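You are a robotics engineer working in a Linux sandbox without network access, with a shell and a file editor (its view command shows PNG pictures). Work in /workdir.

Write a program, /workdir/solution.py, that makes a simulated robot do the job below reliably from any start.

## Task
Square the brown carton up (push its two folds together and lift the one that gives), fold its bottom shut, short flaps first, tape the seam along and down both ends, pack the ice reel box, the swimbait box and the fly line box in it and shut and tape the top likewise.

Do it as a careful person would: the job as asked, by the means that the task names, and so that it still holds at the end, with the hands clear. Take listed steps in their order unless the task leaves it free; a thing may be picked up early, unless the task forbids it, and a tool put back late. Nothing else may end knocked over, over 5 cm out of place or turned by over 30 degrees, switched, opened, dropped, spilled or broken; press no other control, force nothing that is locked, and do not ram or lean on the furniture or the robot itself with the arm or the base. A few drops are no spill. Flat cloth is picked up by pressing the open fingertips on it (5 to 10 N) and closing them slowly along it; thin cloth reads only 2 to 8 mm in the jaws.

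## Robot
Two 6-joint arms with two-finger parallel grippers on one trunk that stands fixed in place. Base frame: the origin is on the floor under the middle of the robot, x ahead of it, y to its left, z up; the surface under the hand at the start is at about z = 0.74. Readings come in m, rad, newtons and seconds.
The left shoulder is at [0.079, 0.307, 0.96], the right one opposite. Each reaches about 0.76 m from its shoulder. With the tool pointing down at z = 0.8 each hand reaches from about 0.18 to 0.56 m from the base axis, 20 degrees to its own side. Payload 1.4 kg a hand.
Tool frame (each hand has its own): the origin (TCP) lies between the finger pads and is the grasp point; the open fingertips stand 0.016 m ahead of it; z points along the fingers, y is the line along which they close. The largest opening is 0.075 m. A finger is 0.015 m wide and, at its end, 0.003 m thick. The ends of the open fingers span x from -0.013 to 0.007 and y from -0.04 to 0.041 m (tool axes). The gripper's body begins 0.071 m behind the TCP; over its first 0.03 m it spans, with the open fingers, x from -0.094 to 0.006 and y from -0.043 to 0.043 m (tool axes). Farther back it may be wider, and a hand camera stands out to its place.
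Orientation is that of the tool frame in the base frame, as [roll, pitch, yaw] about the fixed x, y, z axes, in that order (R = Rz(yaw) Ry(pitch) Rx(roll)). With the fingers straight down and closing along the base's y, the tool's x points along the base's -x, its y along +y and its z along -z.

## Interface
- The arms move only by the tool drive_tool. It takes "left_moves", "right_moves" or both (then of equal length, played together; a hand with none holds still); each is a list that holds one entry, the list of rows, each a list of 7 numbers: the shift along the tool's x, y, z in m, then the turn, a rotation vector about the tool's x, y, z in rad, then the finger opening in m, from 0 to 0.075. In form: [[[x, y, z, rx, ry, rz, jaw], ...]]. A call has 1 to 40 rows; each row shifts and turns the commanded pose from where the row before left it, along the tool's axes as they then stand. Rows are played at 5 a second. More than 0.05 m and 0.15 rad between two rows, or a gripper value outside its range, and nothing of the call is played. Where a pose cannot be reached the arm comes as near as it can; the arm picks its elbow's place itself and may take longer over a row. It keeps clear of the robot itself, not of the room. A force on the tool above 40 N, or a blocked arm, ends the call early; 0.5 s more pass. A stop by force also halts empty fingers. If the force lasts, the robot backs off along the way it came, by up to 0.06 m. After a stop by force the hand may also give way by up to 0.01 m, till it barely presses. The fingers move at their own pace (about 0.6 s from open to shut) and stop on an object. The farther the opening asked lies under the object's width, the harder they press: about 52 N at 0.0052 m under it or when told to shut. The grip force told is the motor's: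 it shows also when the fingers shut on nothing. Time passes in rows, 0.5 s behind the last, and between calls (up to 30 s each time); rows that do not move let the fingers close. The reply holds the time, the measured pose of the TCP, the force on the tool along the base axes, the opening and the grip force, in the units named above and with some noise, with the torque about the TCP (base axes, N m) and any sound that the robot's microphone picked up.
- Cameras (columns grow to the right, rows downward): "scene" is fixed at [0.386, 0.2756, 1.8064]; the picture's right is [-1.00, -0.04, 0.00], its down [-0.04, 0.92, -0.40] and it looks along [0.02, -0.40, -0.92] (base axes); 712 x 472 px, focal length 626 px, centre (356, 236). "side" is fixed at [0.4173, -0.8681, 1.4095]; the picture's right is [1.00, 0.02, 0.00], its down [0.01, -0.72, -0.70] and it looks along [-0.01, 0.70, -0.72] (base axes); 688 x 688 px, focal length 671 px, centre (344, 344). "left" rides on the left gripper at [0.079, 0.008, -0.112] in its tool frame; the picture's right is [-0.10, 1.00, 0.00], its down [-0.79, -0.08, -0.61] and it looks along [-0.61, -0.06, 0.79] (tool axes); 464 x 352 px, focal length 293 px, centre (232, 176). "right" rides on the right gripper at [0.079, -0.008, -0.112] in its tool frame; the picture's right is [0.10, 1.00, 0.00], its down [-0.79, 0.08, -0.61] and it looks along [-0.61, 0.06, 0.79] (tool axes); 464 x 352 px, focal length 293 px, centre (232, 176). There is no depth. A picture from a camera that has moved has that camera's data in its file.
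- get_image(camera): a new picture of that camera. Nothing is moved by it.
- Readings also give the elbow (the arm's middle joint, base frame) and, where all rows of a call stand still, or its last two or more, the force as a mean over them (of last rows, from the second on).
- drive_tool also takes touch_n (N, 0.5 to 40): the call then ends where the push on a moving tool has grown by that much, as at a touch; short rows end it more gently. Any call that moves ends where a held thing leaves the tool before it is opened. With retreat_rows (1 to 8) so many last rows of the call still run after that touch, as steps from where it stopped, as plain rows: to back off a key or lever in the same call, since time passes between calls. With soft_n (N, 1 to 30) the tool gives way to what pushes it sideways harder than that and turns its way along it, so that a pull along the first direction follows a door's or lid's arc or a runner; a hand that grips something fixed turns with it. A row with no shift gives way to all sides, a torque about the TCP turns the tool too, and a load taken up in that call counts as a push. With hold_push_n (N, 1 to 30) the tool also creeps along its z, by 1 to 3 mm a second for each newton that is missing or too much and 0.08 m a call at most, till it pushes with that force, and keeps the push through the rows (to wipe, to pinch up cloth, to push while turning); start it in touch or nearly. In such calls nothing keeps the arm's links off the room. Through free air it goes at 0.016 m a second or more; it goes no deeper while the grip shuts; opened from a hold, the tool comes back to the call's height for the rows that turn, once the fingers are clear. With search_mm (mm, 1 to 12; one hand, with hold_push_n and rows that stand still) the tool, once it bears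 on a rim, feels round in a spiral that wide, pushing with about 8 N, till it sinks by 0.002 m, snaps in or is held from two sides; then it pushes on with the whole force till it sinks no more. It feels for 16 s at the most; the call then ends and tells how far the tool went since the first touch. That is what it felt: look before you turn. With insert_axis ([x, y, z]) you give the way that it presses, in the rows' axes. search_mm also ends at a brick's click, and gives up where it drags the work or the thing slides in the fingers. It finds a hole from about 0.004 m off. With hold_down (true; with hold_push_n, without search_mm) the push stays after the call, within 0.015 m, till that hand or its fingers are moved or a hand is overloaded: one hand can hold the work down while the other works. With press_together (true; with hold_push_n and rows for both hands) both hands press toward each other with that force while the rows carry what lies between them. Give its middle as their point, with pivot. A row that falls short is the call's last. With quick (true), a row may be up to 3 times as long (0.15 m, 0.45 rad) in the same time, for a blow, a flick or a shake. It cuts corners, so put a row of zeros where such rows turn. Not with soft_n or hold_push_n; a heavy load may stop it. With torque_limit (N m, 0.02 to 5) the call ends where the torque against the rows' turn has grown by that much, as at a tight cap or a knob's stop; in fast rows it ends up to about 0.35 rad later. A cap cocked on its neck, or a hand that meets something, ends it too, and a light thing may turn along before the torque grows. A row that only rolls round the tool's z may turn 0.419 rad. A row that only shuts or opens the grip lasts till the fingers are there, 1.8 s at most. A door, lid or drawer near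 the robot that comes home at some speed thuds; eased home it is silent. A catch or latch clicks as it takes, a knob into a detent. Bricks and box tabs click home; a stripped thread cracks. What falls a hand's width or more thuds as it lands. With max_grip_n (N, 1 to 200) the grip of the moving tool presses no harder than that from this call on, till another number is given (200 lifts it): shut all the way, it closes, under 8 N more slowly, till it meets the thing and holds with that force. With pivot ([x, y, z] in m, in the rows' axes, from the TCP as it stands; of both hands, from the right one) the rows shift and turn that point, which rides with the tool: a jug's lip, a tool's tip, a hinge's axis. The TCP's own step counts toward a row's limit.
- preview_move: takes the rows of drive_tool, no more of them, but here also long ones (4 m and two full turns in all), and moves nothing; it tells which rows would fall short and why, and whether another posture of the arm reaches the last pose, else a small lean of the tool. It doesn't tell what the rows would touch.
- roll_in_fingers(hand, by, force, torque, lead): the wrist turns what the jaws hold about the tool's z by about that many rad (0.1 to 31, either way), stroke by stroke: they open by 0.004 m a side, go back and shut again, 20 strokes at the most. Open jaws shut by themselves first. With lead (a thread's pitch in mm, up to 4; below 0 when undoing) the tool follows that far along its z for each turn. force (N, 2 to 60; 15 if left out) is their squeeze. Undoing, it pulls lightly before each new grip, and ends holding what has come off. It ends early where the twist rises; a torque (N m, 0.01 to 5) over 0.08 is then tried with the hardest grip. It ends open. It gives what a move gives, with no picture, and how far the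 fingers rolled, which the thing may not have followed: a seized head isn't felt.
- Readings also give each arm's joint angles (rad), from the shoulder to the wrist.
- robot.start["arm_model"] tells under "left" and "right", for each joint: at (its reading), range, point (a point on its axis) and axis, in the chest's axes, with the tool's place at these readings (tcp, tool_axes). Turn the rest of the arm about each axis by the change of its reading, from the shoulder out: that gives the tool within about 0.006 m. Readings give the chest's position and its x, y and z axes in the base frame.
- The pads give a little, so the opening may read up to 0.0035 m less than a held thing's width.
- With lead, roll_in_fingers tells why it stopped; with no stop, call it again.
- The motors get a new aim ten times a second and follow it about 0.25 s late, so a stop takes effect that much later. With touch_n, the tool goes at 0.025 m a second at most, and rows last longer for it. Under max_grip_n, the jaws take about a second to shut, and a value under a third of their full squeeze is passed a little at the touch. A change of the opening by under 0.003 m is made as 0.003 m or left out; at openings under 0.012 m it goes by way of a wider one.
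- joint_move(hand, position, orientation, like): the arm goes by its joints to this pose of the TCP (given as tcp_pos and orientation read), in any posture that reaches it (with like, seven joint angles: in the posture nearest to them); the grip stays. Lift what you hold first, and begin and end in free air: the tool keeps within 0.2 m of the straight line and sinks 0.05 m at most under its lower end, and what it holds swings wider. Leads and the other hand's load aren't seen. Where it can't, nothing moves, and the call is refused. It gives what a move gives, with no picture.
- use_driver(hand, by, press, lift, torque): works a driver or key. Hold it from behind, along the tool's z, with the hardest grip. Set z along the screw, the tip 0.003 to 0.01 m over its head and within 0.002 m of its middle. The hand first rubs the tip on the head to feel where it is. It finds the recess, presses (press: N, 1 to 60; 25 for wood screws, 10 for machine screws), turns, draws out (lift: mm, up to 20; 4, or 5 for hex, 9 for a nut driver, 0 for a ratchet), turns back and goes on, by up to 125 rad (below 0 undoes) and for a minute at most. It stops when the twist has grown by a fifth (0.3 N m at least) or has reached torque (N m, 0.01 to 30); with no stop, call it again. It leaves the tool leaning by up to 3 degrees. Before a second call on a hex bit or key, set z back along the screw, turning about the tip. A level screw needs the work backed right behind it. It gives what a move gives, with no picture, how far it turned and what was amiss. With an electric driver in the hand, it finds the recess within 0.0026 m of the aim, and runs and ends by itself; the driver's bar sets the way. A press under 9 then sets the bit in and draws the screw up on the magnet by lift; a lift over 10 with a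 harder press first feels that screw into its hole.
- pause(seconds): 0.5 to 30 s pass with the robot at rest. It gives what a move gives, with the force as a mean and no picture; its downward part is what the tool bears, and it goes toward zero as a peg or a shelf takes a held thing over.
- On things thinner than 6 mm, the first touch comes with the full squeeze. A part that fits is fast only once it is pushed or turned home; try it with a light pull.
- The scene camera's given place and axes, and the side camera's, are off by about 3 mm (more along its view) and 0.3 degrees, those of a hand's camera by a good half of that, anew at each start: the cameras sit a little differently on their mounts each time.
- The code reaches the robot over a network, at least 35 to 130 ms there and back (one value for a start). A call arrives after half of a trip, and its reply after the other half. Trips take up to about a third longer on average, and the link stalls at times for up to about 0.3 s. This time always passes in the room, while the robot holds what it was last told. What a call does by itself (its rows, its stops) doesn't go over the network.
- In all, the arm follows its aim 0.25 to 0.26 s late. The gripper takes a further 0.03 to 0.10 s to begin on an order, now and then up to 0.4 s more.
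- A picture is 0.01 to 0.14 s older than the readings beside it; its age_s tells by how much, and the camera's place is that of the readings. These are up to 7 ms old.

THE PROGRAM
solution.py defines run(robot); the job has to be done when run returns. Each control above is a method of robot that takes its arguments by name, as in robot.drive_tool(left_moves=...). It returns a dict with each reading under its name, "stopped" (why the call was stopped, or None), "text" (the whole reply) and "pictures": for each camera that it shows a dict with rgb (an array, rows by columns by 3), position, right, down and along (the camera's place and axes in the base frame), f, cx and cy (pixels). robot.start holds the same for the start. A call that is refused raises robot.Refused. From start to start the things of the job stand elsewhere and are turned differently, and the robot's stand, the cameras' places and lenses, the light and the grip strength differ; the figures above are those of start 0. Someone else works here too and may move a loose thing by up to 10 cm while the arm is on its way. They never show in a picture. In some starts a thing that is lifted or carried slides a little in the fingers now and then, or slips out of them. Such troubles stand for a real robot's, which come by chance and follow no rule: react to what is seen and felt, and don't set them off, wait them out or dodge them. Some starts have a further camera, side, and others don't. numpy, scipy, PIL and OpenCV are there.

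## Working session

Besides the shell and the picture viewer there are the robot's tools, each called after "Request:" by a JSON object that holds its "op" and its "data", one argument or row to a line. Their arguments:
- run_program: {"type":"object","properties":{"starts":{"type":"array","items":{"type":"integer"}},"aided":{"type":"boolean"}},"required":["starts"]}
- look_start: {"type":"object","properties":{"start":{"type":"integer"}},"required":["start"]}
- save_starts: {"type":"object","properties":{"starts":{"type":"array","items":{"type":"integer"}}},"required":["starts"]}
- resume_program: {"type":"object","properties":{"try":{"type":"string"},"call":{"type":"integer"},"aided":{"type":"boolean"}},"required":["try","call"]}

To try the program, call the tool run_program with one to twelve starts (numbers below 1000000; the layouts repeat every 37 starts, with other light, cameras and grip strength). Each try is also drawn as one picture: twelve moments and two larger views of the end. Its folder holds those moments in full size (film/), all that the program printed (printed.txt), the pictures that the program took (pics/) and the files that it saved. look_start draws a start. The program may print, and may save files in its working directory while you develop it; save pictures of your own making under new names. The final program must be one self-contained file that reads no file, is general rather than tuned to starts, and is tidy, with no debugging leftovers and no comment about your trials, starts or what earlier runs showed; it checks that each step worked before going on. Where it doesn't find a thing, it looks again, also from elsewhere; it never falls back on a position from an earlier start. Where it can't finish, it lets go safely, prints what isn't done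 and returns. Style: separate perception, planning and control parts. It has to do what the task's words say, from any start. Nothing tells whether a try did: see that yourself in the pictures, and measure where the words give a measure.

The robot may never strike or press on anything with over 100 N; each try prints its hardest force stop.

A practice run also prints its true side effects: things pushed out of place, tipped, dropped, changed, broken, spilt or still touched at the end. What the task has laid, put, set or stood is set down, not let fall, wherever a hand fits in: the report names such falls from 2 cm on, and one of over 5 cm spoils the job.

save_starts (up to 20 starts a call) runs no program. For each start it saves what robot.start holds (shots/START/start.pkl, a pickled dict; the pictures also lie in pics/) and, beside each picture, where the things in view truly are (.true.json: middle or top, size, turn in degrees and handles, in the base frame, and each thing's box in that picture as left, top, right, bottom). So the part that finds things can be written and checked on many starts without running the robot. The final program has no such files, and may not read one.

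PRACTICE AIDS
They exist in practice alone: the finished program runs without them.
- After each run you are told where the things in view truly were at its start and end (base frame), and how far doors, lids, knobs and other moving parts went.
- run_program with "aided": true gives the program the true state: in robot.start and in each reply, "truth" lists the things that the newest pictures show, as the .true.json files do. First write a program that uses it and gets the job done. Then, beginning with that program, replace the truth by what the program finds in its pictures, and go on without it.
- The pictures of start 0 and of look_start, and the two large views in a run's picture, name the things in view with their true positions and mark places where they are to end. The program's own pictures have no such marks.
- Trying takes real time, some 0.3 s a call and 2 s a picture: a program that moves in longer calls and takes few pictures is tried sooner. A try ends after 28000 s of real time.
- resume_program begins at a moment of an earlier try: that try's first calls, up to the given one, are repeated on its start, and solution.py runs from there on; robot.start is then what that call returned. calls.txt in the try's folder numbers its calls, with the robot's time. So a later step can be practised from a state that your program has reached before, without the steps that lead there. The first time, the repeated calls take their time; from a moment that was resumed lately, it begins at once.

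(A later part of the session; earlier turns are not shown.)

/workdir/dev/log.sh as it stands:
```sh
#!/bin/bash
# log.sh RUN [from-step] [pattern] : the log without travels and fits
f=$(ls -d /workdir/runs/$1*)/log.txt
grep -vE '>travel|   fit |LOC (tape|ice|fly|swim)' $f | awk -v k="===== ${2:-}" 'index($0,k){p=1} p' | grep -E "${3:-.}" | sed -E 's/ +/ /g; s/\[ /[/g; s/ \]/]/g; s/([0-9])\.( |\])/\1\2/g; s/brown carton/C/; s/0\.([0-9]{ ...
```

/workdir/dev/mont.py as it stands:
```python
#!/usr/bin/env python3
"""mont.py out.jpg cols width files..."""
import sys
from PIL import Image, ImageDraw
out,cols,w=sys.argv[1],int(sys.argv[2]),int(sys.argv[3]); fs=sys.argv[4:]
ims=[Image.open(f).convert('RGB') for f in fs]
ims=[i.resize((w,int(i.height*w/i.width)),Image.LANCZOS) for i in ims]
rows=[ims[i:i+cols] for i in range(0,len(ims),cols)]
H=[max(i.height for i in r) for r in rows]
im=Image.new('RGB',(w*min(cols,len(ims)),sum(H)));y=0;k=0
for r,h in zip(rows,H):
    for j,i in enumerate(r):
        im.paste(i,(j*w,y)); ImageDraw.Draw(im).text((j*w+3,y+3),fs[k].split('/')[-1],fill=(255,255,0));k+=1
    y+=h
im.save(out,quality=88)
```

```bash
cd /workdir && cat src/44_plan_flaps.py src/46_plan_items.py; ls runs | tail -8; ls runs/056_start7
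```

```text
# ----------------------------------------------------------------------------------------------
# Planning: folding flaps. The carton is light and slides, so flaps are pressed from above or pinched
# ----------------------------------------------------------------------------------------------

TIP_HEEL, TIP_TOE, SLANT = vec(-0.013, 0, 0.016), vec(0.007, 0, 0.016), vec(-0.034, 0, -0.015)
PINCH_OPENING, STRADDLE = 0.03, 0.06
CREASE_MOMENT = 1.9
BENDS, SPRINGS_TO, FOLDED = vec(108, 108, 83, 83) * DEG, 0.58, 48 * DEG


def both_fingers(opening):
    finger = FINGER_BALLS + (0, opening / 2, 0, 0)
    return np.vstack([finger, finger * (1, -1, 1, 1)])


def pinches(carton, flaps=range(4)):
    """Tool poses in the carton's frame that pinch an upper flap, poses clear of it to come from, and their worth."""
    turn, camera, along, depth, rising = grid(np.arange(-70, 71, 10) * DEG, vec(-1, 1), np.linspace(-1, 1, 7),
                                              vec(0, 0.012), vec(0, 1))
    axes = tool_axes(swung(-X, Y, turn), camera[:, None] * swung(Y, X, turn))
    fingers = both_fingers(PINCH_OPENING)
    alone, grips, hovers, scores = at(carton, pose()), [], [], []
    for index in flaps:
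        board = carton.solids[3 * index + 1]
        spots = depth[:, None] * X + along[:, None] * (board.half[1] - 0.022) * Y
        back = unit(1.5 * rising[:, None] * X - axes[:, :, 2])
        ways = board.frame @ placed(TIP, axes, spots + np.arange(0, 0.101, 0.01)[:, None, None] * back)
        clear = clearance(moved_balls(ways, fingers), [alone.hull()]) > 0.012
        room = np.minimum(clearance(moved_balls(ways[:6], fingers), alone.without_flap(index)).min(axis=0),
                          clearance(moved_balls(ways[0], PALM_BALLS), alone.blocks()))
        grips.append(ways[0])
        hovers.append(ways[clear.argmax(axis=0), np.arange(len(axes))])
        scores.append(clear[-1] * np.minimum(PER_METRE * room + 0.05, AMPLE) - 0.03 * np.abs(along) - 2 * depth)
    grips, hovers, scores = map(np.concatenate, (grips, hovers, scores))
    return grips[scores > 0.1], hovers[scores > 0.1], scores[scores > 0.1]


def flatness(angle):
    """From 0 for an upright flap to 1 for one that is flat enough to be pressed from above."""
    return np.clip(angle / (50 * DEG), 0, 1)


def on_flap(side, angle, axes, along, hooked):
    """The pose that sets the shut fingertips on a flap's face or, hooked, their slanted back on its free edge."""
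    out, face = swung(Z, -side, angle), swung(side, Z, angle)
    nearer = -np.sign(axes[..., 1] @ (face + Z))[..., None] * Y
    point = np.where(hooked[..., None], SLANT + 0.010 * nearer + 0.4 * flatness(angle) * (TIP_HEEL - SLANT), TIP)
    spot = crease(side) + np.where(hooked, FLAP, FLAP - 0.024)[..., None] * out + along[..., None] * cross(Z, side)
    sunk = np.max([dot(point - corner - 0.003 * nearer, face @ axes) for corner in (TIP_HEEL, TIP_TOE)], axis=0)
    return placed(point, axes, spot + (BOARD / 2 + np.maximum(sunk, 0))[..., None] * face)


class Clasp:
    """A hand's way to a hold on the carton, its opening on that way, and to what it then shuts, how hard."""

    def __init__(self, hand, tools, astride=False):
        self.hand, self.tools = hand, np.asarray(tools)
        self.opening, self.shut, self.force = (STRADDLE, 0.026, 15) if astride else (PINCH_OPENING, 0, 200)


def plan_straddle(scene, index):
    """A way down astride an end wall, with one finger outside it and the other on its folded flap."""
    carton, side = scene.carton, SIDES[index]
    seat, across = carton.seat(index), cross(Z, side)
    tilt, camera, along = grid(np.arange(-45, 46, 3) * DEG, vec(-1, 1), np.arange(-0.03, 0.031, 0.01))
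    axes = tool_axes(swung(-Z, across, tilt), camera[:, None] * across)
    spots = crease(side) - 0.015 * side + along[:, None] * across
    over, high, low = (seat @ placed(TIP, axes, spots + height * Z) for height in (0.095, 0.05, -0.037))
    beside = [block for k in LONGS for block in carton.blocks()[3 * k:3 * k + 2]] + scene.blocks(CARTON)
    ways, scores = [], []
    for hand in HANDS:
        outward = cross(unit((seat[:3, 3] - ARM_BASE[hand]) * (1, 1, 0)), Z)
        ways.append(np.array([placed(TIP, rot(18 * DEG * outward) @ over[:, :3, :3], apply(over, TIP)), high, low]))
        scores.append(worth(hand, ways[-1], STRADDLE, beside) - np.abs(along))
    hand, k = best(np.array(scores), "crease a short flap")
    return Clasp(HANDS[hand], ways[hand][:, k], astride=True)


def backings(scene, index, hand):
    """Candidate ways that set the shut fingertips on the middle of a wall, just under its flap; and their worth."""
    carton, side, axes = scene.carton, SIDES[index], attitudes(range(20, 91, 10), 20)
    axes = axes[-axes[:, :, 2] @ side > 0.35]
    tools = shifted(on_flap(side, 0, axes, np.zeros(len(axes)), np.zeros(len(axes), bool)), -0.068 * Z)
    ways = carton.seat(index) @ np.array([shifted(tools, 0.03 * side), tools])
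    body = clearance(arm_balls(hand, ways[1], 0)[:, FINGERS.stop:], [carton.hull()])
    return ways, worth(hand, ways, 0, scene.blocks(CARTON) + [TABLE_BLOCK], score=PER_METRE * body)


def folding_forces(outward, length, angles, tools, hooked):
    """The forces that bend a crease of this length, square to the finger's slant or to the flap, whichever touch."""
    slant = tools[:, :3, :3] @ (SLANT - TIP_HEEL)
    slope = np.arctan2(slant[:, 2], -slant @ outward) if hooked else SHUT
    on_edge = np.clip((SHUT - angles - slope) / (15 * DEG) + 0.5, 0, 1) * hooked
    lean = np.minimum(slope, SHUT - angles)
    lever = (FLAP - 0.024 * (1 - on_edge)) * np.sin(lean + angles)
    return -(CREASE_MOMENT * length * (1 + 0.25 * angles) / lever)[:, None] * swung(Z, outward, lean)


class Fold:
    """One hand pushes a flap over while the other backs the wall opposite. Both come from and leave to free poses."""

    def __init__(self, strokes, comes, leaves):
        self.strokes, self.comes, self.leaves = strokes, comes, leaves


def fold_with(scene, index, hand):
    carton, side, holder = scene.carton, SIDES[index], OTHER[hand]
    seat, axes = carton.seat(index), attitudes(range(10, 81, 10), 20)
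    back = axes @ (SLANT - TIP_HEEL)
    hooks, pushes = (back[:, 2] > 0.014) & (-back @ side > 0.02), (-axes[:, :, 2] @ side > 0.3) & (index in SHORTS)
    pick, along, rise = grid(np.flatnonzero(hooks | pushes), vec(-0.14, 0, 0.14) * span(side), vec(0, 30) * DEG)

    def way(angles, k=slice(None)):
        turns = [rot(rise[k][..., None] * np.clip(angle / DEG - 40, 0, 50) / 50 * cross(side, Z)) for angle in angles]
        return seat @ np.array([on_flap(side, angle, turn @ axes[pick[k]], along[k], ~pushes[pick[k]])
                                for angle, turn in zip(angles, turns)])

    def clear_of(angle, k=slice(None)):
        outward = 0.03 * seat[:3, :3] @ side + 0.06 * np.sin(angle) * Z
        return shifted(way([angle], k)[0], np.where(pushes[pick[k], None], outward, 0.04 * Z))

    first, last = carton.upper[index], BENDS[index]
    angles = np.linspace(first, last, 5)
    folding = np.concatenate([[clear_of(first), clear_of(SPRINGS_TO * last)], way(angles)])
    others = [block for block in carton.without_flap(index) if block.frame[2, 3] > seat[2, 3] - 0.01]
    score = worth(hand, folding, 0, scene.blocks(CARTON) + others, slack=0.002)
    for tool, angle in zip(folding[2:], angles):
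        body = arm_balls(hand, tool[score > 0], 0)[:, PALM.start:]
        score[score > 0] = np.minimum(score[score > 0], PER_METRE * clearance(body, moved(seat, [flap(side, angle)])))
    backing, hold = backings(scene, index ^ 1, holder)
    picks, score = best_pair({hand: folding, holder: backing[[0, 0] + [1] * len(angles)]},
                             {hand: score - np.abs(along) / 2 - rise / 50, holder: hold},
                             dict.fromkeys(HANDS, 0), "fold a flap", count=70)
    angles = np.append(first, np.linspace(first, last, 13))
    tools = way(angles, picks[hand])
    forces = folding_forces(seat[:3, :3] @ side, span(side), angles, tools, not pushes[pick[picks[hand]]])
    forces[0] = 0
    (comes, leaves), (hover, back) = folding[:2, picks[hand]], backing[:, picks[holder]]
    return Fold([Stroke(hand, tools, forces, worth=score),
                 Stroke(holder, [back] * len(angles), -forces * (1, 1, 0))],
                {hand: comes, holder: hover}, {hand: leaves, holder: hover})


def plan_fold(scene, index):
    return best_plan(functools.partial(fold_with, scene, index), HANDS, lambda fold: fold.strokes[0].worth)


# ----------------------------------------------------------------------------------------------
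# Planning: picking boxes up, setting them aside and packing them
# ----------------------------------------------------------------------------------------------

HOVER = 0.055
FLOOR = -0.045
WORK_AREA = Block(pose((0.36, -0.18, TABLE)), (0.44, 0.66, 0.2))
# The ends of the carton stay free, so that the short flaps can be creased deep into it.
PACKING = {"ice reel box": upright(vec(0, 0.031, FLOOR), 0),
           "fly line box": upright(vec(0, -0.032, FLOOR), 0),
           "swimbait box": upright(vec(0, 0, FLOOR + 0.039), SHUT)}


def width_in(box, grip):
    return 2 * np.abs(grip[:3, 1]) @ box.solids[0].half


def box_grips(box):
    """Tool poses in a box's frame that take it by two upright faces, and how much speaks against each."""
    half, up = box.solids[0].half, np.rint(box.frame[2, :3])
    tilt, camera, along = grid(np.arange(-60, 61, 5) * DEG, vec(-1, 1), vec(-0.6, -0.3, 0, 0.3, 0.6))
    grips, costs = [], []
    for closing in np.eye(3):
        if closing @ up == 0 and closing @ half < 0.03:
            length = cross(up, closing)
            axes = tool_axes(swung(-up, length, tilt), camera[:, None] * swung(length, up, tilt))
            spots = along[:, None] * length * half + (np.abs(up) @ half - 0.023) * up
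            grips.append(placed(TIP, axes, spots))
            costs.append(0.12 * np.abs(along) + 0.03 * np.abs(tilt))
    return np.concatenate(grips), np.concatenate(costs)


def picks(scene, name, hand):
    """The grips with which a hand can take a box where it lies, and their worth."""
    box = scene.things[name]
    grips, costs = box_grips(box)
    tools = box.frame @ grips
    score = worth(hand, [tools, shifted(tools, HOVER * Z)], OPEN, scene.blocks(name), slack=0.004)
    palms = arm_balls(hand, tools, OPEN)[:, PALM]
    score = np.minimum(score, PER_METRE * clearance(palms, [TABLE_BLOCK] + box.blocks()))
    keep = (score > LEAST) & (clearance(arm_balls(hand, tools, OPEN), [TABLE_BLOCK]) > 0.002)
    return grips[keep], score[keep], costs[keep]


def parking_spots(scene, name, keep_free):
    """Poses for a box in easy reach of the left hand, away from other things and from some blocks."""
    box = scene.things[name]
    frames = scattered(box.frame, spots_in((0.24, 0.56), (0.1, 0.45), 0.025), np.arange(0, 360, 30) * DEG)
    rim = apply(frames, box.solids[0].rim(0, 0.03))
    points = with_radii(rim, np.zeros(rim.shape[1]))
    room = np.min([clearance(points, scene.blocks(name)) - 0.03, clearance(points, keep_free),
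                   scene.inland(rim).min(axis=1) - 0.015], axis=0)
    reach = np.linalg.norm(frames[:, :2, 3] - ARM_BASE["left"][:2], axis=1)
    score = 2 * np.minimum(room, 0.02) - np.maximum(np.abs(reach - 0.33) - 0.07, 0) - 0.15 * gap(frames, box.frame)[0]
    order = np.argsort(-score)
    return frames[order[room[order] > 0][:72]]


def plan_transfer(scene, name, goals):
    """A hand, its grip on a box and one of the goals, for a move across the table."""
    plans = []
    for hand in HANDS:
        grips, first, costs = picks(scene, name, hand)
        for rank, goal in enumerate(goals if len(grips) else ()):
            tools = goal @ grips
            score = worth(hand, [tools, shifted(tools, HOVER * Z)], OPEN, scene.blocks(name), score=first)
            rating = np.where(score > LEAST, 1 + np.minimum(score, 0.25) - costs - 0.0005 * rank, 0)
            plans.append((rating.max(), hand, grips[rating.argmax()], goal))
    return plans[best(vec(0, *[plan[0] for plan in plans]), "move the " + name) - 1][1:]


def plan_pull(scene, name):
    """A stroke that presses on a box which is out of a good grip's reach, and draws it nearer."""
    box = scene.things[name]
    top = box.frame[:3, 3] * (1, 1, 2) - TABLE * Z
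    hand = max(HANDS, key=lambda h: SIDE[h] * (top[1] + 0.12))
    axes = attitudes(range(0, 61, 10), 20)
    home = heading(ARM_BASE[hand] - top)
    ways = [0.12 * swung(X, Y, home + turn * DEG) for turn in (0, -20, 20, -40, 40, -60, 60)]
    rim = apply(box.frame, box.solids[0].rim(0, 0.03))
    rooms = [clearance(with_radii((rim + vec(0.3, 0.6, 1)[:, None, None] * way).reshape(-1, 3), np.zeros(3 * len(rim))),
                       scene.blocks(name)) for way in ways]
    spots = top + np.linspace(0, 1, 4)[:, None] * ways[np.argmax(np.minimum(rooms, 0.02))]
    tools = [placed(TIP, axes, spot) for spot in (spots[0] + 0.03 * Z, spots[0], spots[-1])]
    score = worth(hand, tools, 0, scene.blocks(name) + [TABLE_BLOCK]) - 0.2 * np.abs(axes[:, 2, 1])
    return pressed_along(hand, axes[best(score, "reach the " + name)], spots, 4)


def packing_way(carton, box, lean, half_turn):
    """The box's poses from over the carton down to its place; it leans so that the hand keeps off the wall."""
    spot = PACKING[box.name]
    attitude = rot(-heading(box.frame[:3, :3] @ longest_level_axis(box)) * Z) @ box.frame[:3, :3]
    axes = rot(lean * np.sign(spot[1, 3]) * X) @ spot[:3, :3] @ rot(half_turn * np.pi * Z) @ attitude
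    goal = pose(spot[:3, 3] - (box.corners() @ axes.T)[:, 2].min() * Z, axes)
    over = crease(Y)[2] + FLAP + 0.015 - spot[2, 3]
    return carton.frame @ shifted(goal, np.array([over * Z - 0.5 * spot[1, 3] * Y, 0.055 * Z, 0 * Z]))


def longest_level_axis(box):
    return X if abs(box.frame[2, 0]) < 0.7 else Y


def plan_packing(scene, name):
    """A hand, its grip on a box, and the box's way down into the carton."""
    carton, box, plans = scene.carton, scene.things[name], []
    blocks = scene.blocks(CARTON, *ITEMS) + carton.blocks()
    for hand in HANDS:
        grips, first, costs = picks(scene, name, hand)
        leans = vec(5, 8, 11) * DEG if PACKING[name][1, 3] else [0]
        for lean, half_turn in itertools.product(leans if len(grips) else (), (0, 1)):
            way = packing_way(carton, box, lean, half_turn)
            tools = np.concatenate([way, [between(way[0], way[1], 0.5)]])[:, None] @ grips
            score = worth(hand, tools, width_in(box, grips[0]) + 0.006, blocks, slack=0.004, score=first)
            rating = np.where(score > LEAST, 1 + np.minimum(score, 0.25) - 0.3 * costs - 0.3 * lean, 0)
            plans.append((rating.max(), hand, grips[rating.argmax()], way))
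    return plans[best(vec(0, *[plan[0] for plan in plans]), "pack the " + name) - 1]


049_start7
050_start7
051_start7
052_start7
053_start7
054_start7
055_start7
056_start7
calls.txt
film
film.png
fits.pkl
log.txt
pics
printed.txt
snap_0375.png
snap_0377.png
snap_0379.png
snap_0381.png
snap_0383.png
snap_0385.png
snap_0387.png
snap_0389.png
solution.py
state_8.key
state_8.pkl
```

```bash
cd /workdir && W=230 dev/log.sh 056_start7 | head -70; cat dev/wrap.py
```

```text
[368 680s] ===== 8 turning the carton over real=1
[374 689s] find C 249 414 0.60 4
[374 689s] LOC C (.409,-.171,.867,-35) [sc, si, le, ri] err[2.3 2.1 1] -0.6d lean2.3 up[0 0 0 0] w87 b 90 90 90 90 t 0 0 1 0 @.454,-.112,.866 y145 t90
[375 692s] squeeze_carry:2411 | l[.297 -.098 .871] e[-7 14 -7] 3.7d F[-10 10 -1] g75 f8:bw-2 f5:bbf+2 f0:rw-3 f2:rbf-2 | r[.496 -.255 .877] e[9 -6 3] 2.9d F[11 -9 0] g75 f1:lw+1 w87 b 90 90 90 90 t 0 0 1 0 @.451,-.110,.870 y144 t9
[377 694s] squeeze_carry:2411 | l[.302 -.101 0.89] e[-8 19 -12] 7.5d F[-9 6 -1] g75 f8:bw+1 f0:rw-5 f0:rbf-2 | r[.494 -.253 .886] e[16 -9 -9] 9.6d F[11 -8 -1] g75 f1:bbf+1 f1:fbf-3 f1:lw+1 f1:lbf+1 w87 b 90 90 90 90 t 0 0 1 0 @.45
[379 696s] squeeze_carry:2411 | l[.317 -.055 .947] e[-11 27 -16] 8.5d F[-6 7 2] g75 f0:rw-3 f0:rbf+0 | r[.473 -.243 0.91] e[16 -14 -15] 10.2d F[6 -7 -3] g75 f1:bbf+2 f1:fbf-1 f1:lw-1 w87 b 90 90 90 90 t 0 0 1 0 @.451,-.099,.876 y1
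[381 698s] squeeze_carry:2411 | l[.356 -.035 0.97] e[-2 3 -5] 1.0d F[1 -1 -1] g75 | r[.434 -.214 .928] e[0 -2 -2] 0.9d F[1 -1 -1] g75 w88 b 90 90 90 90 t 0 0 1 0 @.351,-.112,.742 y138 t0
[383 700s] squeeze_carry:2411 | l[.384 .007 .932] e[0 2 -2] 0.5d F[-1 0 -1] g75 | r[.413 -0.19 .913] e[-1 1 5] 1.1d F[0 -2 3] g75 f0:bw-5 f0:btf-2 w88 b 90 90 90 90 t 0 0 1 0 @.344,-.102,.742 y137 t0
[385 702s] squeeze_carry:2411 | l[.404 .039 .855] e[-1 2 -2] 0.8d F[-3 1 1] g75 | r[.393 -.156 .892] e[-7 11 27] 7.9d F[4 -8 19] g75 f0:bw-3 f0:btf-2 w88 b 90 90 90 90 t 0 9 1 0 @.320,-.061,.742 y137 t0
[387 704s] squeeze_carry:2411 | l[0.4 .051 .829] e[-2 1 -1] 0.5d F[2 0 -1] g75 | r[.388 -.152 .886] e[-11 27 49] 16.2d F[5 -4 27] g75 f1:bw-5 f2:btf-5 w88 b 90 90 90 90 t 0 12 1 0 @.318,-.054,.742 y137 t0
[389 705s] squeeze_carry:2411 | l[.401 .075 .828] e[-1 0 -2] 0.5d F[0 -1 0] g75 | r[.387 -0.17 .887] e[-12 35 49] 17.9d F[2 7 21] g75 f1:bw-5 f0:btf-3 w88 b 90 90 90 90 t 0 13 3 0 @.322,-.057,.747 y134 t4
[392 705s] find C 78 133 0.59 2
[396 716s] LOC C (.331,-.060,.818,-46) [ri, sc, si] err[5 1.8 -0.2] +0.0d lean4.2 up[0 0 0 1] w88 b 90? 90 90 90 t 0 1 1 0 @.330,-.066,.742 y134 t0
Traceback (most recent call last):
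 File "solution.py", line 2761, in run
 try: step()
 ~~~~^^
 File "solution.py", line 2437, in turn_over
 self.achieve(lambda: self.scene.carton.stands(), self.roll, attempts=6)
 ~~~~~~~~~~~~^^^^^^^^^^^^^^^^^^^^^^^^^^^^^^^^^^^^^^^^^^^^^^^^^^^^^^^^^^^
 File "solution.py", line 2261, in achieve
 act()
 ~~~^^
 File "solution.py", line 2447, in roll
 self.squeeze_carry(*plan)
 ~~~~~~~~~~~~~~~~~~^^^^^^^
 File "solution.py", line 2780, in sq
 _sq(s,*a); raise Stuck(stop)
 ^^^^^^^^^^^^^^^^^^^
<run_path>.Stuck: stop
PRINT FAILED 8 turning the carton over ~~~~~~~~~~^^^^^^^
 File "solution.py", line 2780, in sq
 _sq(s,*a); raise Stuck(stop)
 ^^^^^^^^^^^^^^^^^^^
<run_path>.Stuck: stop

# ======================= development wrapper (not part of the program) =======================
import pickle, sys, types, glob, time, traceback, os, builtins
np.set_printoptions(precision=3, suppress=True, linewidth=220)
class Dev:
    truth = {}; fresh = (); calls = 0; clock = 0; log = None; job = None; nview = 0
def dlog(*a):
    print(f'[{Dev.calls} {Dev.clock:.0f}s]', *a, file=Dev.log, flush=True)
class Spy:
    def __init__(s, robot):
        s.robot = robot; s.start = robot.start; s.Refused = robot.Refused; s.note(robot.start)
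        if NO_SIDE and 'side' in s.start.get('pictures', {}):
            s.start = dict(s.start); s.start['pictures'] = {k: v for k, v in s.start['pictures'].items() if k != 'side'}
    def note(s, r):
        Dev.clock = r.get('clock', Dev.clock)
        for t in r.get('truth') or []:
            n = t['name'].replace('red ', ''); o = Dev.truth.get(n)
            if o and (n in ITEMS or n == GUN) and n not in [v[0] for v in (Dev.job.rig.held.values() if Dev.job else ())] and (np.linalg.norm(np.subtract(t['centre'], o['centre'])) > .004 or abs(t['yaw'] - o['yaw']) > 3):
                dlog('   MOVED', n, o['centre'], o['yaw'], '->', t['centre'], t['yaw'], t['tilt'])
        for t in r.get('truth') or []: Dev.truth[t['name'].replace('brown carton ', '').replace('red ', '')] = t
        Dev.fresh = [t['name'].replace('brown carton ', '').replace('red ', '') for t in r.get('truth') or []]
    def __getattr__(s, name):
        def call(**kw):
            r = getattr(s.robot, name)(**kw); Dev.calls += 1; s.note(r)
            if name != 'get_image':
                ex = [l for l in r['text'].split('\n') if l and not l.startswith(('left_', 'right_', 'clock', 'chest', 'left joints', 'right joints', 'stops so far'))]
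                if ex: dlog('   !', ex)
            return r
        return call
def state():
    T = Dev.truth
    if 'brown carton' not in T: return ''
    g = lambda n: (f"{T[n]['now']:.0f}" + ('' if n in Dev.fresh else '?')) if n in T else '-'
    c = T['brown carton']
    return f"w{g('right wall')} b " + ' '.join(g(n + ' bottom flap') for n in ('left', 'right', 'front', 'back')) + ' t ' + ' '.join(g(n + ' top flap') for n in ('left', 'right', 'front', 'back')) + f" @{c['centre'][0]:.3f},{c['centre'][1]:.3f},{c['centre'][2]:.3f} y{c['yaw']:.0f} t{c['tilt']:.0f}"
def xyy(f): return f"({f[0,3]:.3f},{f[1,3]:.3f},{f[2,3]:.3f},{heading(f[:3,0])/DEG:.0f})"
def error(thing):
    T = Dev.truth
    if thing.name not in T: return 'no truth'
    t = T[thing.name]; stale = '' if thing.name in Dev.fresh else '(stale)'
    if thing.name == CARTON:
        mine = [thing.blocks()[k].frame[:3, 3] for k in (6, 9)]
        e = min((m - t['centre'] for m in mine), key=np.linalg.norm)
        ax = np.array(T['front bottom flap']['axis']) if 'front bottom flap' in T else swung(X, Y, t['yaw'] * DEG)
        return f"err{(1000*e).round(1)} {wrap(heading(thing.frame[:3,0])-heading(ax),np.pi)/DEG:+.1f}d lean{thing.lean/DEG:.1f} up{(thing.upper/DEG).round()} {stale} {state()}"
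    return f"err{(1000*(thing.frame[:3,3]-t['centre'])).round(1)} {wrap(heading(thing.frame[:3,0])-t['yaw']*DEG,2*np.pi if thing.name==GUN else np.pi)/DEG:+.1f}d tilt{t['tilt']} {stale}"
def caller(skip=('follow', 'play', 'f', 'travel', 'look', 'rest', 'make_way')):
    f = sys._getframe(2); names = []
    while f and f.f_code.co_name in skip: names.append(f.f_code.co_name); f = f.f_back
    return f'{f.f_code.co_name}:{f.f_lineno}' + ('>travel' if 'travel' in names else '')
def patch(cls, name, after):
    old = getattr(cls, name)
    def f(s, *a, **k):
        r = old(s, *a, **k); after(s, r, *a, **k); return r
    setattr(cls, name, f)
def true_blocks():
    out = {}
    for n, t in Dev.truth.items():
        if 'pivot' in t:
            c, a = np.array(t['centre']), unit(np.array(t['axis'], float)); o = c - t['pivot']; o = unit(o - a * (o @ a))
            short = n.split()[0] in ('left', 'right')
            size = (FLAP, (0.143 if short else 0.213), BOARD) if 'flap' in n else ((0.15, 0.0934, BOARD) if short else (0.22, 0.101, BOARD))
            out[''.join(w[0] for w in n.split()) + ('' if n in Dev.fresh else '?')] = Block(pose(c, np.column_stack([o, a, cross(o, a)])), size)
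        elif n in ITEMS and t['tilt'] < 10: out[n[:3]] = Block(upright(vec(*t['centre']), t['yaw'] * DEG), ITEMS[n][1])
        elif n == GUN and t['tilt'] < 10:
            for k, b in enumerate(moved(upright(vec(*t['centre']), t['yaw'] * DEG), tape_gun().solids)): out[f'gun{min(k,2)}' + "'" * (k - 2)] = b
    out['table'] = TABLE_BLOCK
    return out
def contacts(rig, h, near=.003):
    balls = rig.balls(h); o = ''
    for n, b in true_blocks().items():
        if h in rig.held and n[:3] in rig.held[h][0]: continue
        d = b.distance(balls[:, :3]) - balls[:, 3]
        for g, sl in (('f', FINGERS), ('P', PALM), ('L', LINKS), ('H', slice(59, None))):
            if len(d[sl]) and d[sl].min() < near: k = d[sl].argmin(); o += f" {g}{k % 15 if g == 'f' else k}:{n}{1000*d[sl].min():+.0f}"
    return o
def after_follow(s, r, paths, *a, **k):
    o = caller()
    for h in paths:
        d = inverse(s.sent[h]) @ read_pose(s.reading, h)
        o += f" | {h[0]}{s.at(h)[:3,3]} e{(1000*(read_pose(s.reading,h)[:3,3]-s.sent[h][:3,3])).round()} {np.linalg.norm(rotvec_of(d))/DEG:.1f}d F{s.force(h).round()} g{1000*s.gap(h):.0f}{contacts(s, h)}"
        if h in s.held and s.held[h][0] in Dev.fresh:
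            n, g = s.held[h]; f = s.at(h) @ inverse(g); o += f" held{(1000 * (np.array(Dev.truth[n]['centre']) - f[:3, 3]) @ s.at(h)[:3, :3]).round()}"
    dlog(o, '' if 'travel' in o else state())
patch(Rig, 'follow', after_follow)
_follow = Rig.follow
def f(s, paths, *a, **k):
    who = caller().split(':')[0]; n = len(next(iter(paths.values())))
    if who not in SPLIT.split(',') or n < 4 or 'travel' in caller(): return _follow(s, paths, *a, **k)
    for i in range(0, n, 2):
        r = _follow(s, {h: p[i:i + 2] for h, p in paths.items()}, *a, **k)
        if KEEP_VIEWS:
            c = 'side' if 'side' in s.calibration.cameras else 'scene'
            cv2.imwrite(f'snap_{Dev.calls:04d}.png', np.asarray(s.robot.get_image(camera=c)['pictures'][c]['rgb'], np.uint8)[..., ::-1])
    return r
Rig.follow = f
patch(Rig, 'set_fingers', lambda s, r, h, *a, **k: dlog('fingers', h, f"{1000*s.gap(h):.1f}mm {s.reading[h+'_gripper_force']}N"))
patch(Rig, 'pause', lambda s, r, *a: dlog('pause', a, state()))
patch(Lookout, 'locate', lambda s, r, name, views, *a: dlog('LOC', name, xyy(r.frame), [v.camera[:2] for v in views], error(r)))
patch(Lookout, 'search', lambda s, r, thing, *a: dlog('FOUND', r.name, xyy(r.frame), error(r)))
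patch(Lookout, 'inspect_flaps', lambda s, r, *a: dlog('FLAPS', xyy(s.scene.carton.frame), error(s.scene.carton)))
patch(Calibration, 'fit', lambda s, r, *a: dlog('CAL', r.hits, r.shown, (s.values[:12] / DEG).round(1), error(r.thing)))
_view_init = View.__init__
def view_init(s, camera, picture, calibration, arms):
    _view_init(s, camera, picture, calibration, arms)
    s.recipe = (int(np.asarray(picture['rgb'], np.int64).sum()), {k: v for k, v in picture.items() if k != 'rgb'}, [np.float32(a) for a in arms])
View.__init__ = view_init
def keep(kind, *what):
    with open('fits.pkl', 'ab') as h: Dump(h).dump((Dev.calls, kind, dict(Dev.truth), *what))
_refined = refined
def after_load(s, g, hand, *a):
    n = s.rig.held[hand][0]; t = Dev.truth.get(n); f = s.scene.things[n].frame; o = ''
    if t:
        o = f"err{(1000*(f[:3,3]-t['centre']) @ f[:3,:3]).round(1)}"
        if n == GUN: o += f" handle{(1000*(apply(f,HANDLE)-t['handles'][0]) @ f[:3,:3]).round(1)}"
    dlog('LOAD', n, g[:3, 3].round(4), g[:3, 2].round(3), o, '' if n in Dev.fresh else '(stale)')
patch(Lookout, 'inspect_load', after_load)
def refined(views, thing, *a):
    fit = _refined(views, thing, *a)
    if sys._getframe(1).f_code.co_name in ('glance', '<genexpr>', 'inspect_flaps', 'inspect_load') and sys._getframe(2).f_code.co_name != 'find':
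        dlog('   fit', thing.name, fit.hits, fit.shown, f'{fit.share:.2f}'); keep('refined', views, thing, a, fit.thing)
    return fit
_find = find
def find(views, thing, *a):
    fit = _find(views, thing, *a); dlog('   find', thing.name, fit.hits, fit.shown, f'{fit.share:.2f}', len(views)); keep('find', views, thing, a, fit.thing); return fit
class Dump(pickle.Pickler):
    def persistent_id(s, o):
        if isinstance(o, Spy): return 'robot'
        if isinstance(o, View): return ('view', o.camera, o.frame, *o.recipe)
        if isinstance(o, (type, types.FunctionType)) and globals().get(o.__name__) is o: return o.__name__
    def reducer_override(s, o):
        if globals().get(type(o).__name__) is type(o) and hasattr(o, '__dict__') and type(o).__module__ == Dev.__module__: return (object.__new__, (type(o),), o.__dict__)
        return NotImplemented
def dump(o, f):
    with open(f, 'wb') as h: Dump(h).dump(o)
    np.savetxt(f[:-3] + 'key', state_key(o[0].rig.reading))
def state_key(r): return vec(r['clock'] / 1000, *r['left_tcp_pos'], *r['right_tcp_pos'], *r['left_joint angles'], *r['right_joint angles'])
def undump(f, robot=None):
    class U(pickle.Unpickler):
        def persistent_load(s, p): return robot if p == 'robot' else globals()[p]
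    return U(open(f, 'rb')).load()
def run(robot):
    Dev.log = open('log.txt', 'w'); spy = Spy(robot); first = 0; t0 = time.time()
    if robot.start['clock'] > 0:
        f = os.environ.get('STATE') or RESUME
        if not f.endswith('pkl'):
            f = min(glob.glob('/workdir/runs/*/state_*.key'), key=lambda p: np.abs(np.loadtxt(p) - state_key(robot.start)).sum())[:-3] + 'pkl'
            print('state', f[14:], np.abs(np.loadtxt(f[:-3] + 'key') - state_key(robot.start)).sum().round(3))
        job, first, Dev.calls, Dev.truth = undump(f, spy); job.rig.reading = robot.start if 'left_tcp_pos' in robot.start else job.rig.reading
        Dev.fresh = (); job.rig.__dict__.setdefault('fallen', set())
    else: job = Job(spy)
    Dev.job = job
    for k, (name, step) in enumerate(job.steps()):
        if k < first: continue
        if k >= STOP_BEFORE: break
        job.rig.pause(0.5); dump((job, k, Dev.calls, Dev.truth), f'state_{k}.pkl'); dlog('=====', k, name, f'real={time.time()-t0:.0f}')
        try: step()
        except Exception:
            traceback.print_exc(file=Dev.log); print('FAILED', k, name, traceback.format_exc()[-150:]); return
    job.rig.pause(0.5); dump((job, k + (k < STOP_BEFORE), Dev.calls, Dev.truth), f'state_{k + (k < STOP_BEFORE)}.pkl')
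    print(f'end call {Dev.calls} t={Dev.clock:.0f} real={time.time()-t0:.0f}', state())
_print = builtins.print
def print(*a, **k):
    _print(*a, **k)
    if 'file' not in k and Dev.log: _print('PRINT', *a, file=Dev.log, flush=True)
def revive(robot, f):
    """For experiments at any call: the job of an earlier state, with the hands where they are now."""
    Dev.log = open('log.txt', 'w'); spy = Spy(robot)
    job, _, _, truth = undump('/workdir/runs/' + f, spy); Dev.truth = {**truth, **Dev.truth}; Dev.job = job; rig = job.rig
    rig.reading = robot.start if 'left_tcp_pos' in robot.start else spy.pause(seconds=.5)
    rig.sent = {h: read_pose(rig.reading, h) for h in HANDS}
    rig.openings = {h: 0 if rig.reading[h + '_gripper_force'] > 2 else min(rig.gap(h), OPEN) for h in HANDS}
    return job
```

```bash
cd /workdir && W=400 dev/log.sh 056_start7 | sed -n 4,8p | cut -c1-400; python3 dev/mont.py v/a.png 3 520 runs/056_start7/snap_037[579].png
```

```text
[375 692s] squeeze_carry:2411 | l[.297 -.098 .871] e[-7 14 -7] 3.7d F[-10 10 -1] g75 f8:bw-2 f5:bbf+2 f0:rw-3 f2:rbf-2 | r[.496 -.255 .877] e[9 -6 3] 2.9d F[11 -9 0] g75 f1:lw+1 w87 b 90 90 90 90 t 0 0 1 0 @.451,-.110,.870 y144 t90
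[377 694s] squeeze_carry:2411 | l[.302 -.101 0.89] e[-8 19 -12] 7.5d F[-9 6 -1] g75 f8:bw+1 f0:rw-5 f0:rbf-2 | r[.494 -.253 .886] e[16 -9 -9] 9.6d F[11 -8 -1] g75 f1:bbf+1 f1:fbf-3 f1:lw+1 f1:lbf+1 w87 b 90 90 90 90 t 0 0 1 0 @.455,-.109,.870 y145 t90
[379 696s] squeeze_carry:2411 | l[.317 -.055 .947] e[-11 27 -16] 8.5d F[-6 7 2] g75 f0:rw-3 f0:rbf+0 | r[.473 -.243 0.91] e[16 -14 -15] 10.2d F[6 -7 -3] g75 f1:bbf+2 f1:fbf-1 f1:lw-1 w87 b 90 90 90 90 t 0 0 1 0 @.451,-.099,.876 y132 t68
[381 698s] squeeze_carry:2411 | l[.356 -.035 0.97] e[-2 3 -5] 1.0d F[1 -1 -1] g75 | r[.434 -.214 .928] e[0 -2 -2] 0.9d F[1 -1 -1] g75 w88 b 90 90 90 90 t 0 0 1 0 @.351,-.112,.742 y138 t0
[383 700s] squeeze_carry:2411 | l[.384 .007 .932] e[0 2 -2] 0.5d F[-1 0 -1] g75 | r[.413 -0.19 .913] e[-1 1 5] 1.1d F[0 -2 3] g75 f0:bw-5 f0:btf-2 w88 b 90 90 90 90 t 0 0 1 0 @.344,-.102,.742 y137 t0
```

View /workdir/v/a.png

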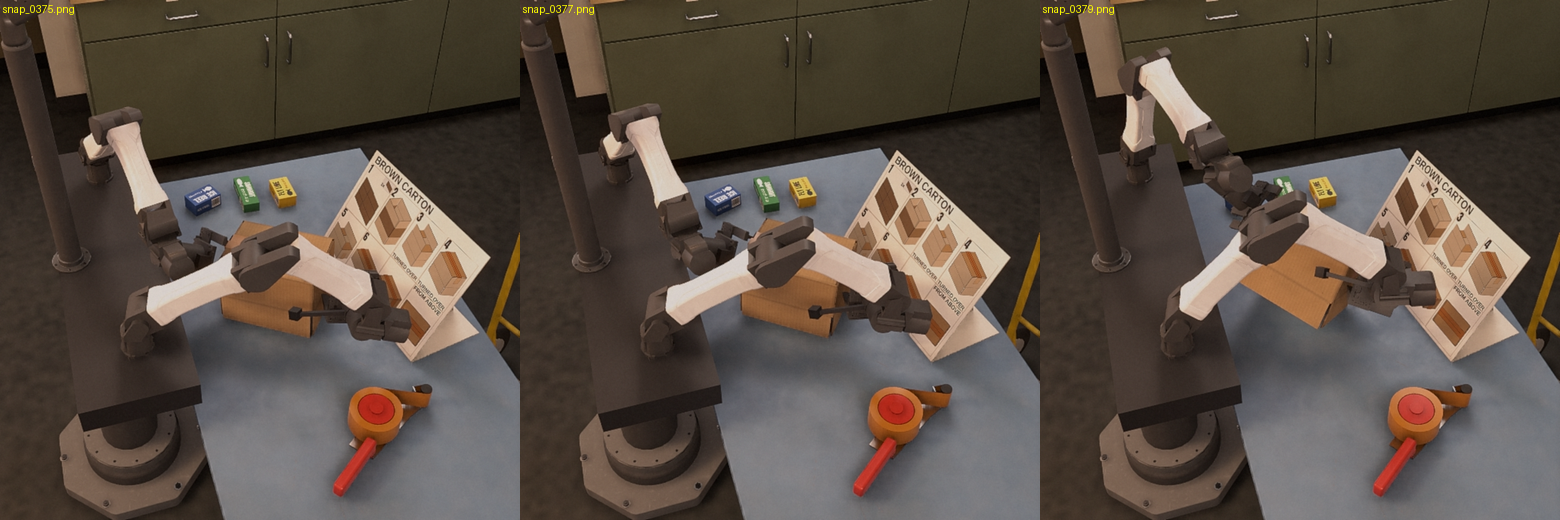

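```bash
cd /workdir && cat dev/st12.py dev/plan.py dev/ed.py dev/mk.sh; cat src/62_lookout.py
```

```text
exec(open('/workdir/dev/plan.py').read())
g,c=gun_grips(); print([(round(float(np.sign(a[0,0]))),round(a[0,3],3),round(np.arctan2(a[0,2],-a[2,2])/DEG)) for a in g])
def shut(x,y,psi):
    c=standing(x,y,psi,0,(90,90,90,90)); return c
for x,y,psi in [(.425,-.19,-45),(.435,-.212,-30),(.41,-.2,-40),(.44,-.2,-50),(.39,-.05,-90)]:
    s=base(.6); s.put(shut(x,y,psi)); o=f'{x} {y} {psi}: '; t=time.time()
    goals=free_places(s,s.carton,around(TURNING_PLACE,.04,10*DEG))[:60:4]
    try: st,goal=best_plan(functools.partial(plan_squeeze,s,goals,.002),(X,Y),lambda p:p[0][0].worth); o+=f'yaw {st[0].worth:.2f} {xyy(goal)} '
    except Mishap: o+='yaw --- '
    s.put(s.carton.other_end().rightward())
    for i in range(2):
        try:
            st,goal=plan_roll(s); o+=f'| roll {st[0].worth:.2f} {xyy(goal)} z{goal[:3,2].round(1)} '; s.put(at(s.carton,goal))
        except Mishap: o+='| roll ---'; break
    print(o,f'{time.time()-t:.1f}s')
import sys,glob,time,pickle,json
sys.path[:0]=['/workdir/dev']
exec(''.join(open(f).read() for f in sorted(glob.glob('/workdir/src/[1-4]*.py'))))
np.set_printoptions(precision=3,suppress=True,linewidth=200)
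from layouts import truth
LEAF=pickle.load(open('/workdir/dev/leaf.pkl','rb'))
def edges(near,left=.38): return np.array([[-1,0,near],[0,1,-left],[1,0,-1.],[0,-1,-.8]])
def xyy(f): return f"({f[0,3]:.3f},{f[1,3]:.3f},{heading(f[:3,0])/DEG:.0f})"
def standing(x,y,psi,top=0,upper=(0,0,0,0)):
    c=Carton(0,vec(*upper)*DEG,[SHUT*top]*4);c.frame=c.resting(upright(vec(x,y,0),psi*DEG));return c
def base(leaf=.56,near=.2):
    s=Scene();s.table=edges(near);s.put(at(leaflet(),upright(vec(leaf,-.15,TABLE),0)));return s
import os;os.chdir('/workdir')
import glob
def F(f): return glob.glob('src/'+f+'*')[0] if f[0].isdigit() else f
def sub(f,old,new):
    f=F(f);s=open(f).read();assert s.count(old)==1,(f,old,s.count(old));open(f,'w').write(s.replace(old,new))
def cut(f,a,b,new):
    f=F(f);s=open(f).read();assert s.count(a)==1,(f,a,s.count(a));i=s.index(a);j=s.index(b,i+1) if b else len(s);open(f,'w').write(s[:i]+new+s[j:])
#!/bin/bash
# mk.sh [KEY=value ...] : development build.  RESUME=runs/x/state_k.pkl STOP=n NO_SIDE=1 KEEP=1 EXTRA=file
cd /workdir; RESUME=; STOP=99; NO_SIDE=0; KEEP=0; EXTRA=; SPLIT=; for a in "$@"; do eval "$a"; done
{ cat src/*.py; echo "RESUME='/workdir/$RESUME';STOP_BEFORE=$STOP;NO_SIDE=$NO_SIDE;KEEP_VIEWS=$KEEP;SPLIT='$SPLIT'"; cat dev/wrap.py $EXTRA; } > solution.py; python3 -c "import ast;ast.parse(open('solution.py').read())"
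# ----------------------------------------------------------------------------------------------
# Control: taking pictures and keeping the scene up to date
# ----------------------------------------------------------------------------------------------

SEARCH_SPOTS = (("right", 0.43, -0.5), ("left", 0.45, 0.2), ("left", 0.62, 0.1), ("right", 0.45, -0.2),
                ("left", 0.3, 0.1), ("right", 0.3, -0.45), ("left", 0.45, 0.38), ("right", 0.55, -0.62),
                ("right", 0.65, -0.2))
SURE, FAIR, FEW_POINTS = 0.7, 0.35, 25


class Lookout:
    def __init__(self, rig):
        self.rig, self.scene = rig, rig.scene
        self.fixed = [camera for camera in rig.calibration.cameras if camera not in HANDS]

    def views(self, *hands):
        """New pictures from the fixed cameras and from these hands where they are."""
        return [self.rig.view(camera) for camera in self.fixed + list(hands)]

    def look(self, hand, points, **wishes):
        """Take a hand's camera to where it sees the points."""
        rig = self.rig
        rig.travel(hand, plan_look(self.scene, hand, rig.calibration.mounts[hand], rig.at(hand), rig.balls(OTHER[hand]),
                                   points, **wishes))
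        return rig.view(hand)

    def look_over(self, hand, x, y):
        return self.look(hand, np.column_stack(grid(x + vec(-0.12, 0, 0.12), y + vec(-0.13, 0, 0.13), [TABLE])),
                         distance=0.4)

    def survey(self):
        """Calibrate hands and cameras on the flat carton, and find everything."""
        rig, scene = self.rig, self.scene
        scene.put(at(Thing(LEAFLET, {}, [Block(pose((0.8, -0.1, 0.88)), (0.56, 1.0, 0.3))]), pose()))
        views = [rig.view(camera, picture) for camera, picture in rig.reading["pictures"].items()]
        rig.rest(*HANDS)
        views += self.views()
        flat = Carton(frame=lying(upright(TABLE * Z, -SHUT), FLAT))
        for spots in np.array_split(np.arange(len(SEARCH_SPOTS)), 4):
            views += [self.look_over(*SEARCH_SPOTS[k]) for k in spots[:2]]
            rough = [view for view in views if view.camera not in HANDS]
            fits = [refined(rough, guess, TRUNK) for guess in guesses(views, flat, [flat.frame[:3, :3]])]
            scene.put(best_fit(fits).thing)
            for hand in HANDS:
                rig.rest(OTHER[hand])
                earlier = []
                for _ in range(5):
                    views.append(self.look(hand, scene.carton.hull().rim(0, 0.13), unlike=earlier, distance=0.36))
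                    earlier.append(rig.at(hand))
            rig.rest(*HANDS)
            if rig.calibration.fit(views, scene.carton, TRUNK + PLINTHS).share > FAIR:
                break
        else:
            raise Stuck(f"the {CARTON} is nowhere to be seen")
        scene.put(right_way_round(views, scene.carton))
        scene.table = find_table(views)
        del scene.things[LEAFLET]
        for thing in [leaflet(), tape_gun(), *map(item, ITEMS)]:
            scene.put(self.search([thing], [np.eye(3)], views))

    def search(self, shapes, attitudes, views):
        """Find a thing anywhere; where these views don't show it, look from elsewhere."""
        name = shapes[0].name
        for hand, x, y in [(None, 0, 0), ("neither", 0, 0), *SEARCH_SPOTS]:
            if hand == "neither":
                self.rig.rest(*HANDS)
                views = [view for view in views if view.camera in HANDS] + self.views()
            elif hand in self.rig.held:
                continue
            elif hand:
                views = views + [self.look_over(hand, x, y)]
            fit = best_fit(find(views, shape, attitudes, self.scene.hiding(name)) for shape in shapes)
            if fit.hits >= FEW_POINTS and fit.share >= FAIR * (0.6 if name == LEAFLET else 1):
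                return fit.thing
        raise Stuck(f"the {name} is nowhere to be seen")

    def glance(self, name, views, *other_shapes):
        """Correct a thing's pose by these views. Gives False if they show that it is gone."""
        shapes, hiding = [self.scene.things[name], *other_shapes], self.scene.hiding(name)
        fit = best_fit(refined(views, shape, hiding) for shape in shapes)
        if fit.shown < FEW_POINTS:
            return True
        if fit.share < SURE:
            fit = best_fit([fit] + [find(views, shape, [shape.frame[:3, :3]], hiding) for shape in shapes])
        if fit.share >= FAIR:
            self.scene.put(nearest_twin(fit.thing, shapes[0].frame))
        return fit.share >= FAIR

    def locate(self, name, views, *other_shapes):
        """Correct a thing's pose by these views, or find it anew if it is not there."""
        if not self.glance(name, views, *other_shapes):
            self.find_anew(name, views, *other_shapes)
        return self.scene.things[name]

    def find_anew(self, name, views, *other_shapes):
        thing = self.scene.things[name]
        self.scene.put(nearest_twin(self.search([thing, *other_shapes], resting_attitudes(thing), views), thing.frame))

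    def inspect(self, name, hands=None):
        """Locate a thing with a hand's camera brought to look at it."""
        self.glance(name, self.views())
        thing = self.scene.things[name]
        points = apply(thing.frame, thing.corners())
        hands = hands or [max(set(HANDS) - set(self.rig.held), key=lambda hand: SIDE[hand] * points[:, 1].mean())]
        return self.locate(name, [self.look(hand, points) for hand in hands] + self.views())

    def inspect_load(self, hand, *others):
        """Find out how a thing sits in a hand's fingers, with the help of the other hand's camera if that is named."""
        rig, (name, _) = self.rig, self.rig.held[hand]
        thing, tool = self.scene.things[name], rig.at(hand)
        (blocks,) = thing.parts.values()
        views = [self.look(other, apply(thing.frame, blocks[0].corners()), distance=0.28,
                           facing=tool[:3, 1] * np.sign(tool[:3, 1] @ (ARM_BASE[other] - tool[:3, 3]))) for other in others]
        fit = refined(views + self.views(hand), thing, self.scene.hiding(name), NARROWING, tool)
        if fit.share < FAIR:
            raise Mishap(f"the {name} has shifted in the fingers")
        self.scene.put(fit.thing)
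        rig.held[hand] = name, inverse(fit.thing.frame) @ tool
        return rig.held[hand][1]

    def inspect_flaps(self, hand, flaps=(), angle=0):
        """Locate the standing carton and read its upper flaps, of which some may have been folded by this hand."""
        scene, before = self.scene, self.scene.carton.upper
        self.glance(CARTON, self.views(hand), scene.carton.folded(flaps, angle))
        scene.put(scene.carton.changed(upper=before))
        frame = scene.carton.rightward().frame
        points = apply(frame, np.column_stack(grid((-0.11, 0, 0.11), (-0.07, 0.07), [LID])))
        views = [self.look(eye, points, facing=unit(Z - 0.7 * SIDE[eye] * frame[:3, 0]), distance=0.27)
                 for eye in (hand, OTHER[hand]) if eye not in self.rig.held] + self.views()
        carton, hiding = self.locate(CARTON, views, scene.carton.folded(flaps, angle)), scene.hiding(CARTON)
        for index in (*flaps, *LONGS, *(SHORTS if carton.upper[list(LONGS)].max() < 20 * DEG else ())):
            carton = with_flap_read(views, carton, index, hiding)
        scene.put(refined(views, carton, hiding, NARROWING[2:]).thing)

    def inspect_tape(self):
        carton, views = self.scene.carton, []
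        for hand, end in (("right", X), ("left", -X)):
            points = apply(carton.frame, [ON_END * end + LID * Z, ON_END * end - 0.01 * Z, LID * Z])
            views.append(self.look(hand, points, facing=carton.frame[:3, :3] @ unit(end + 0.6 * Z), distance=0.26))
        self.locate(CARTON, views + self.views())
        return True
```

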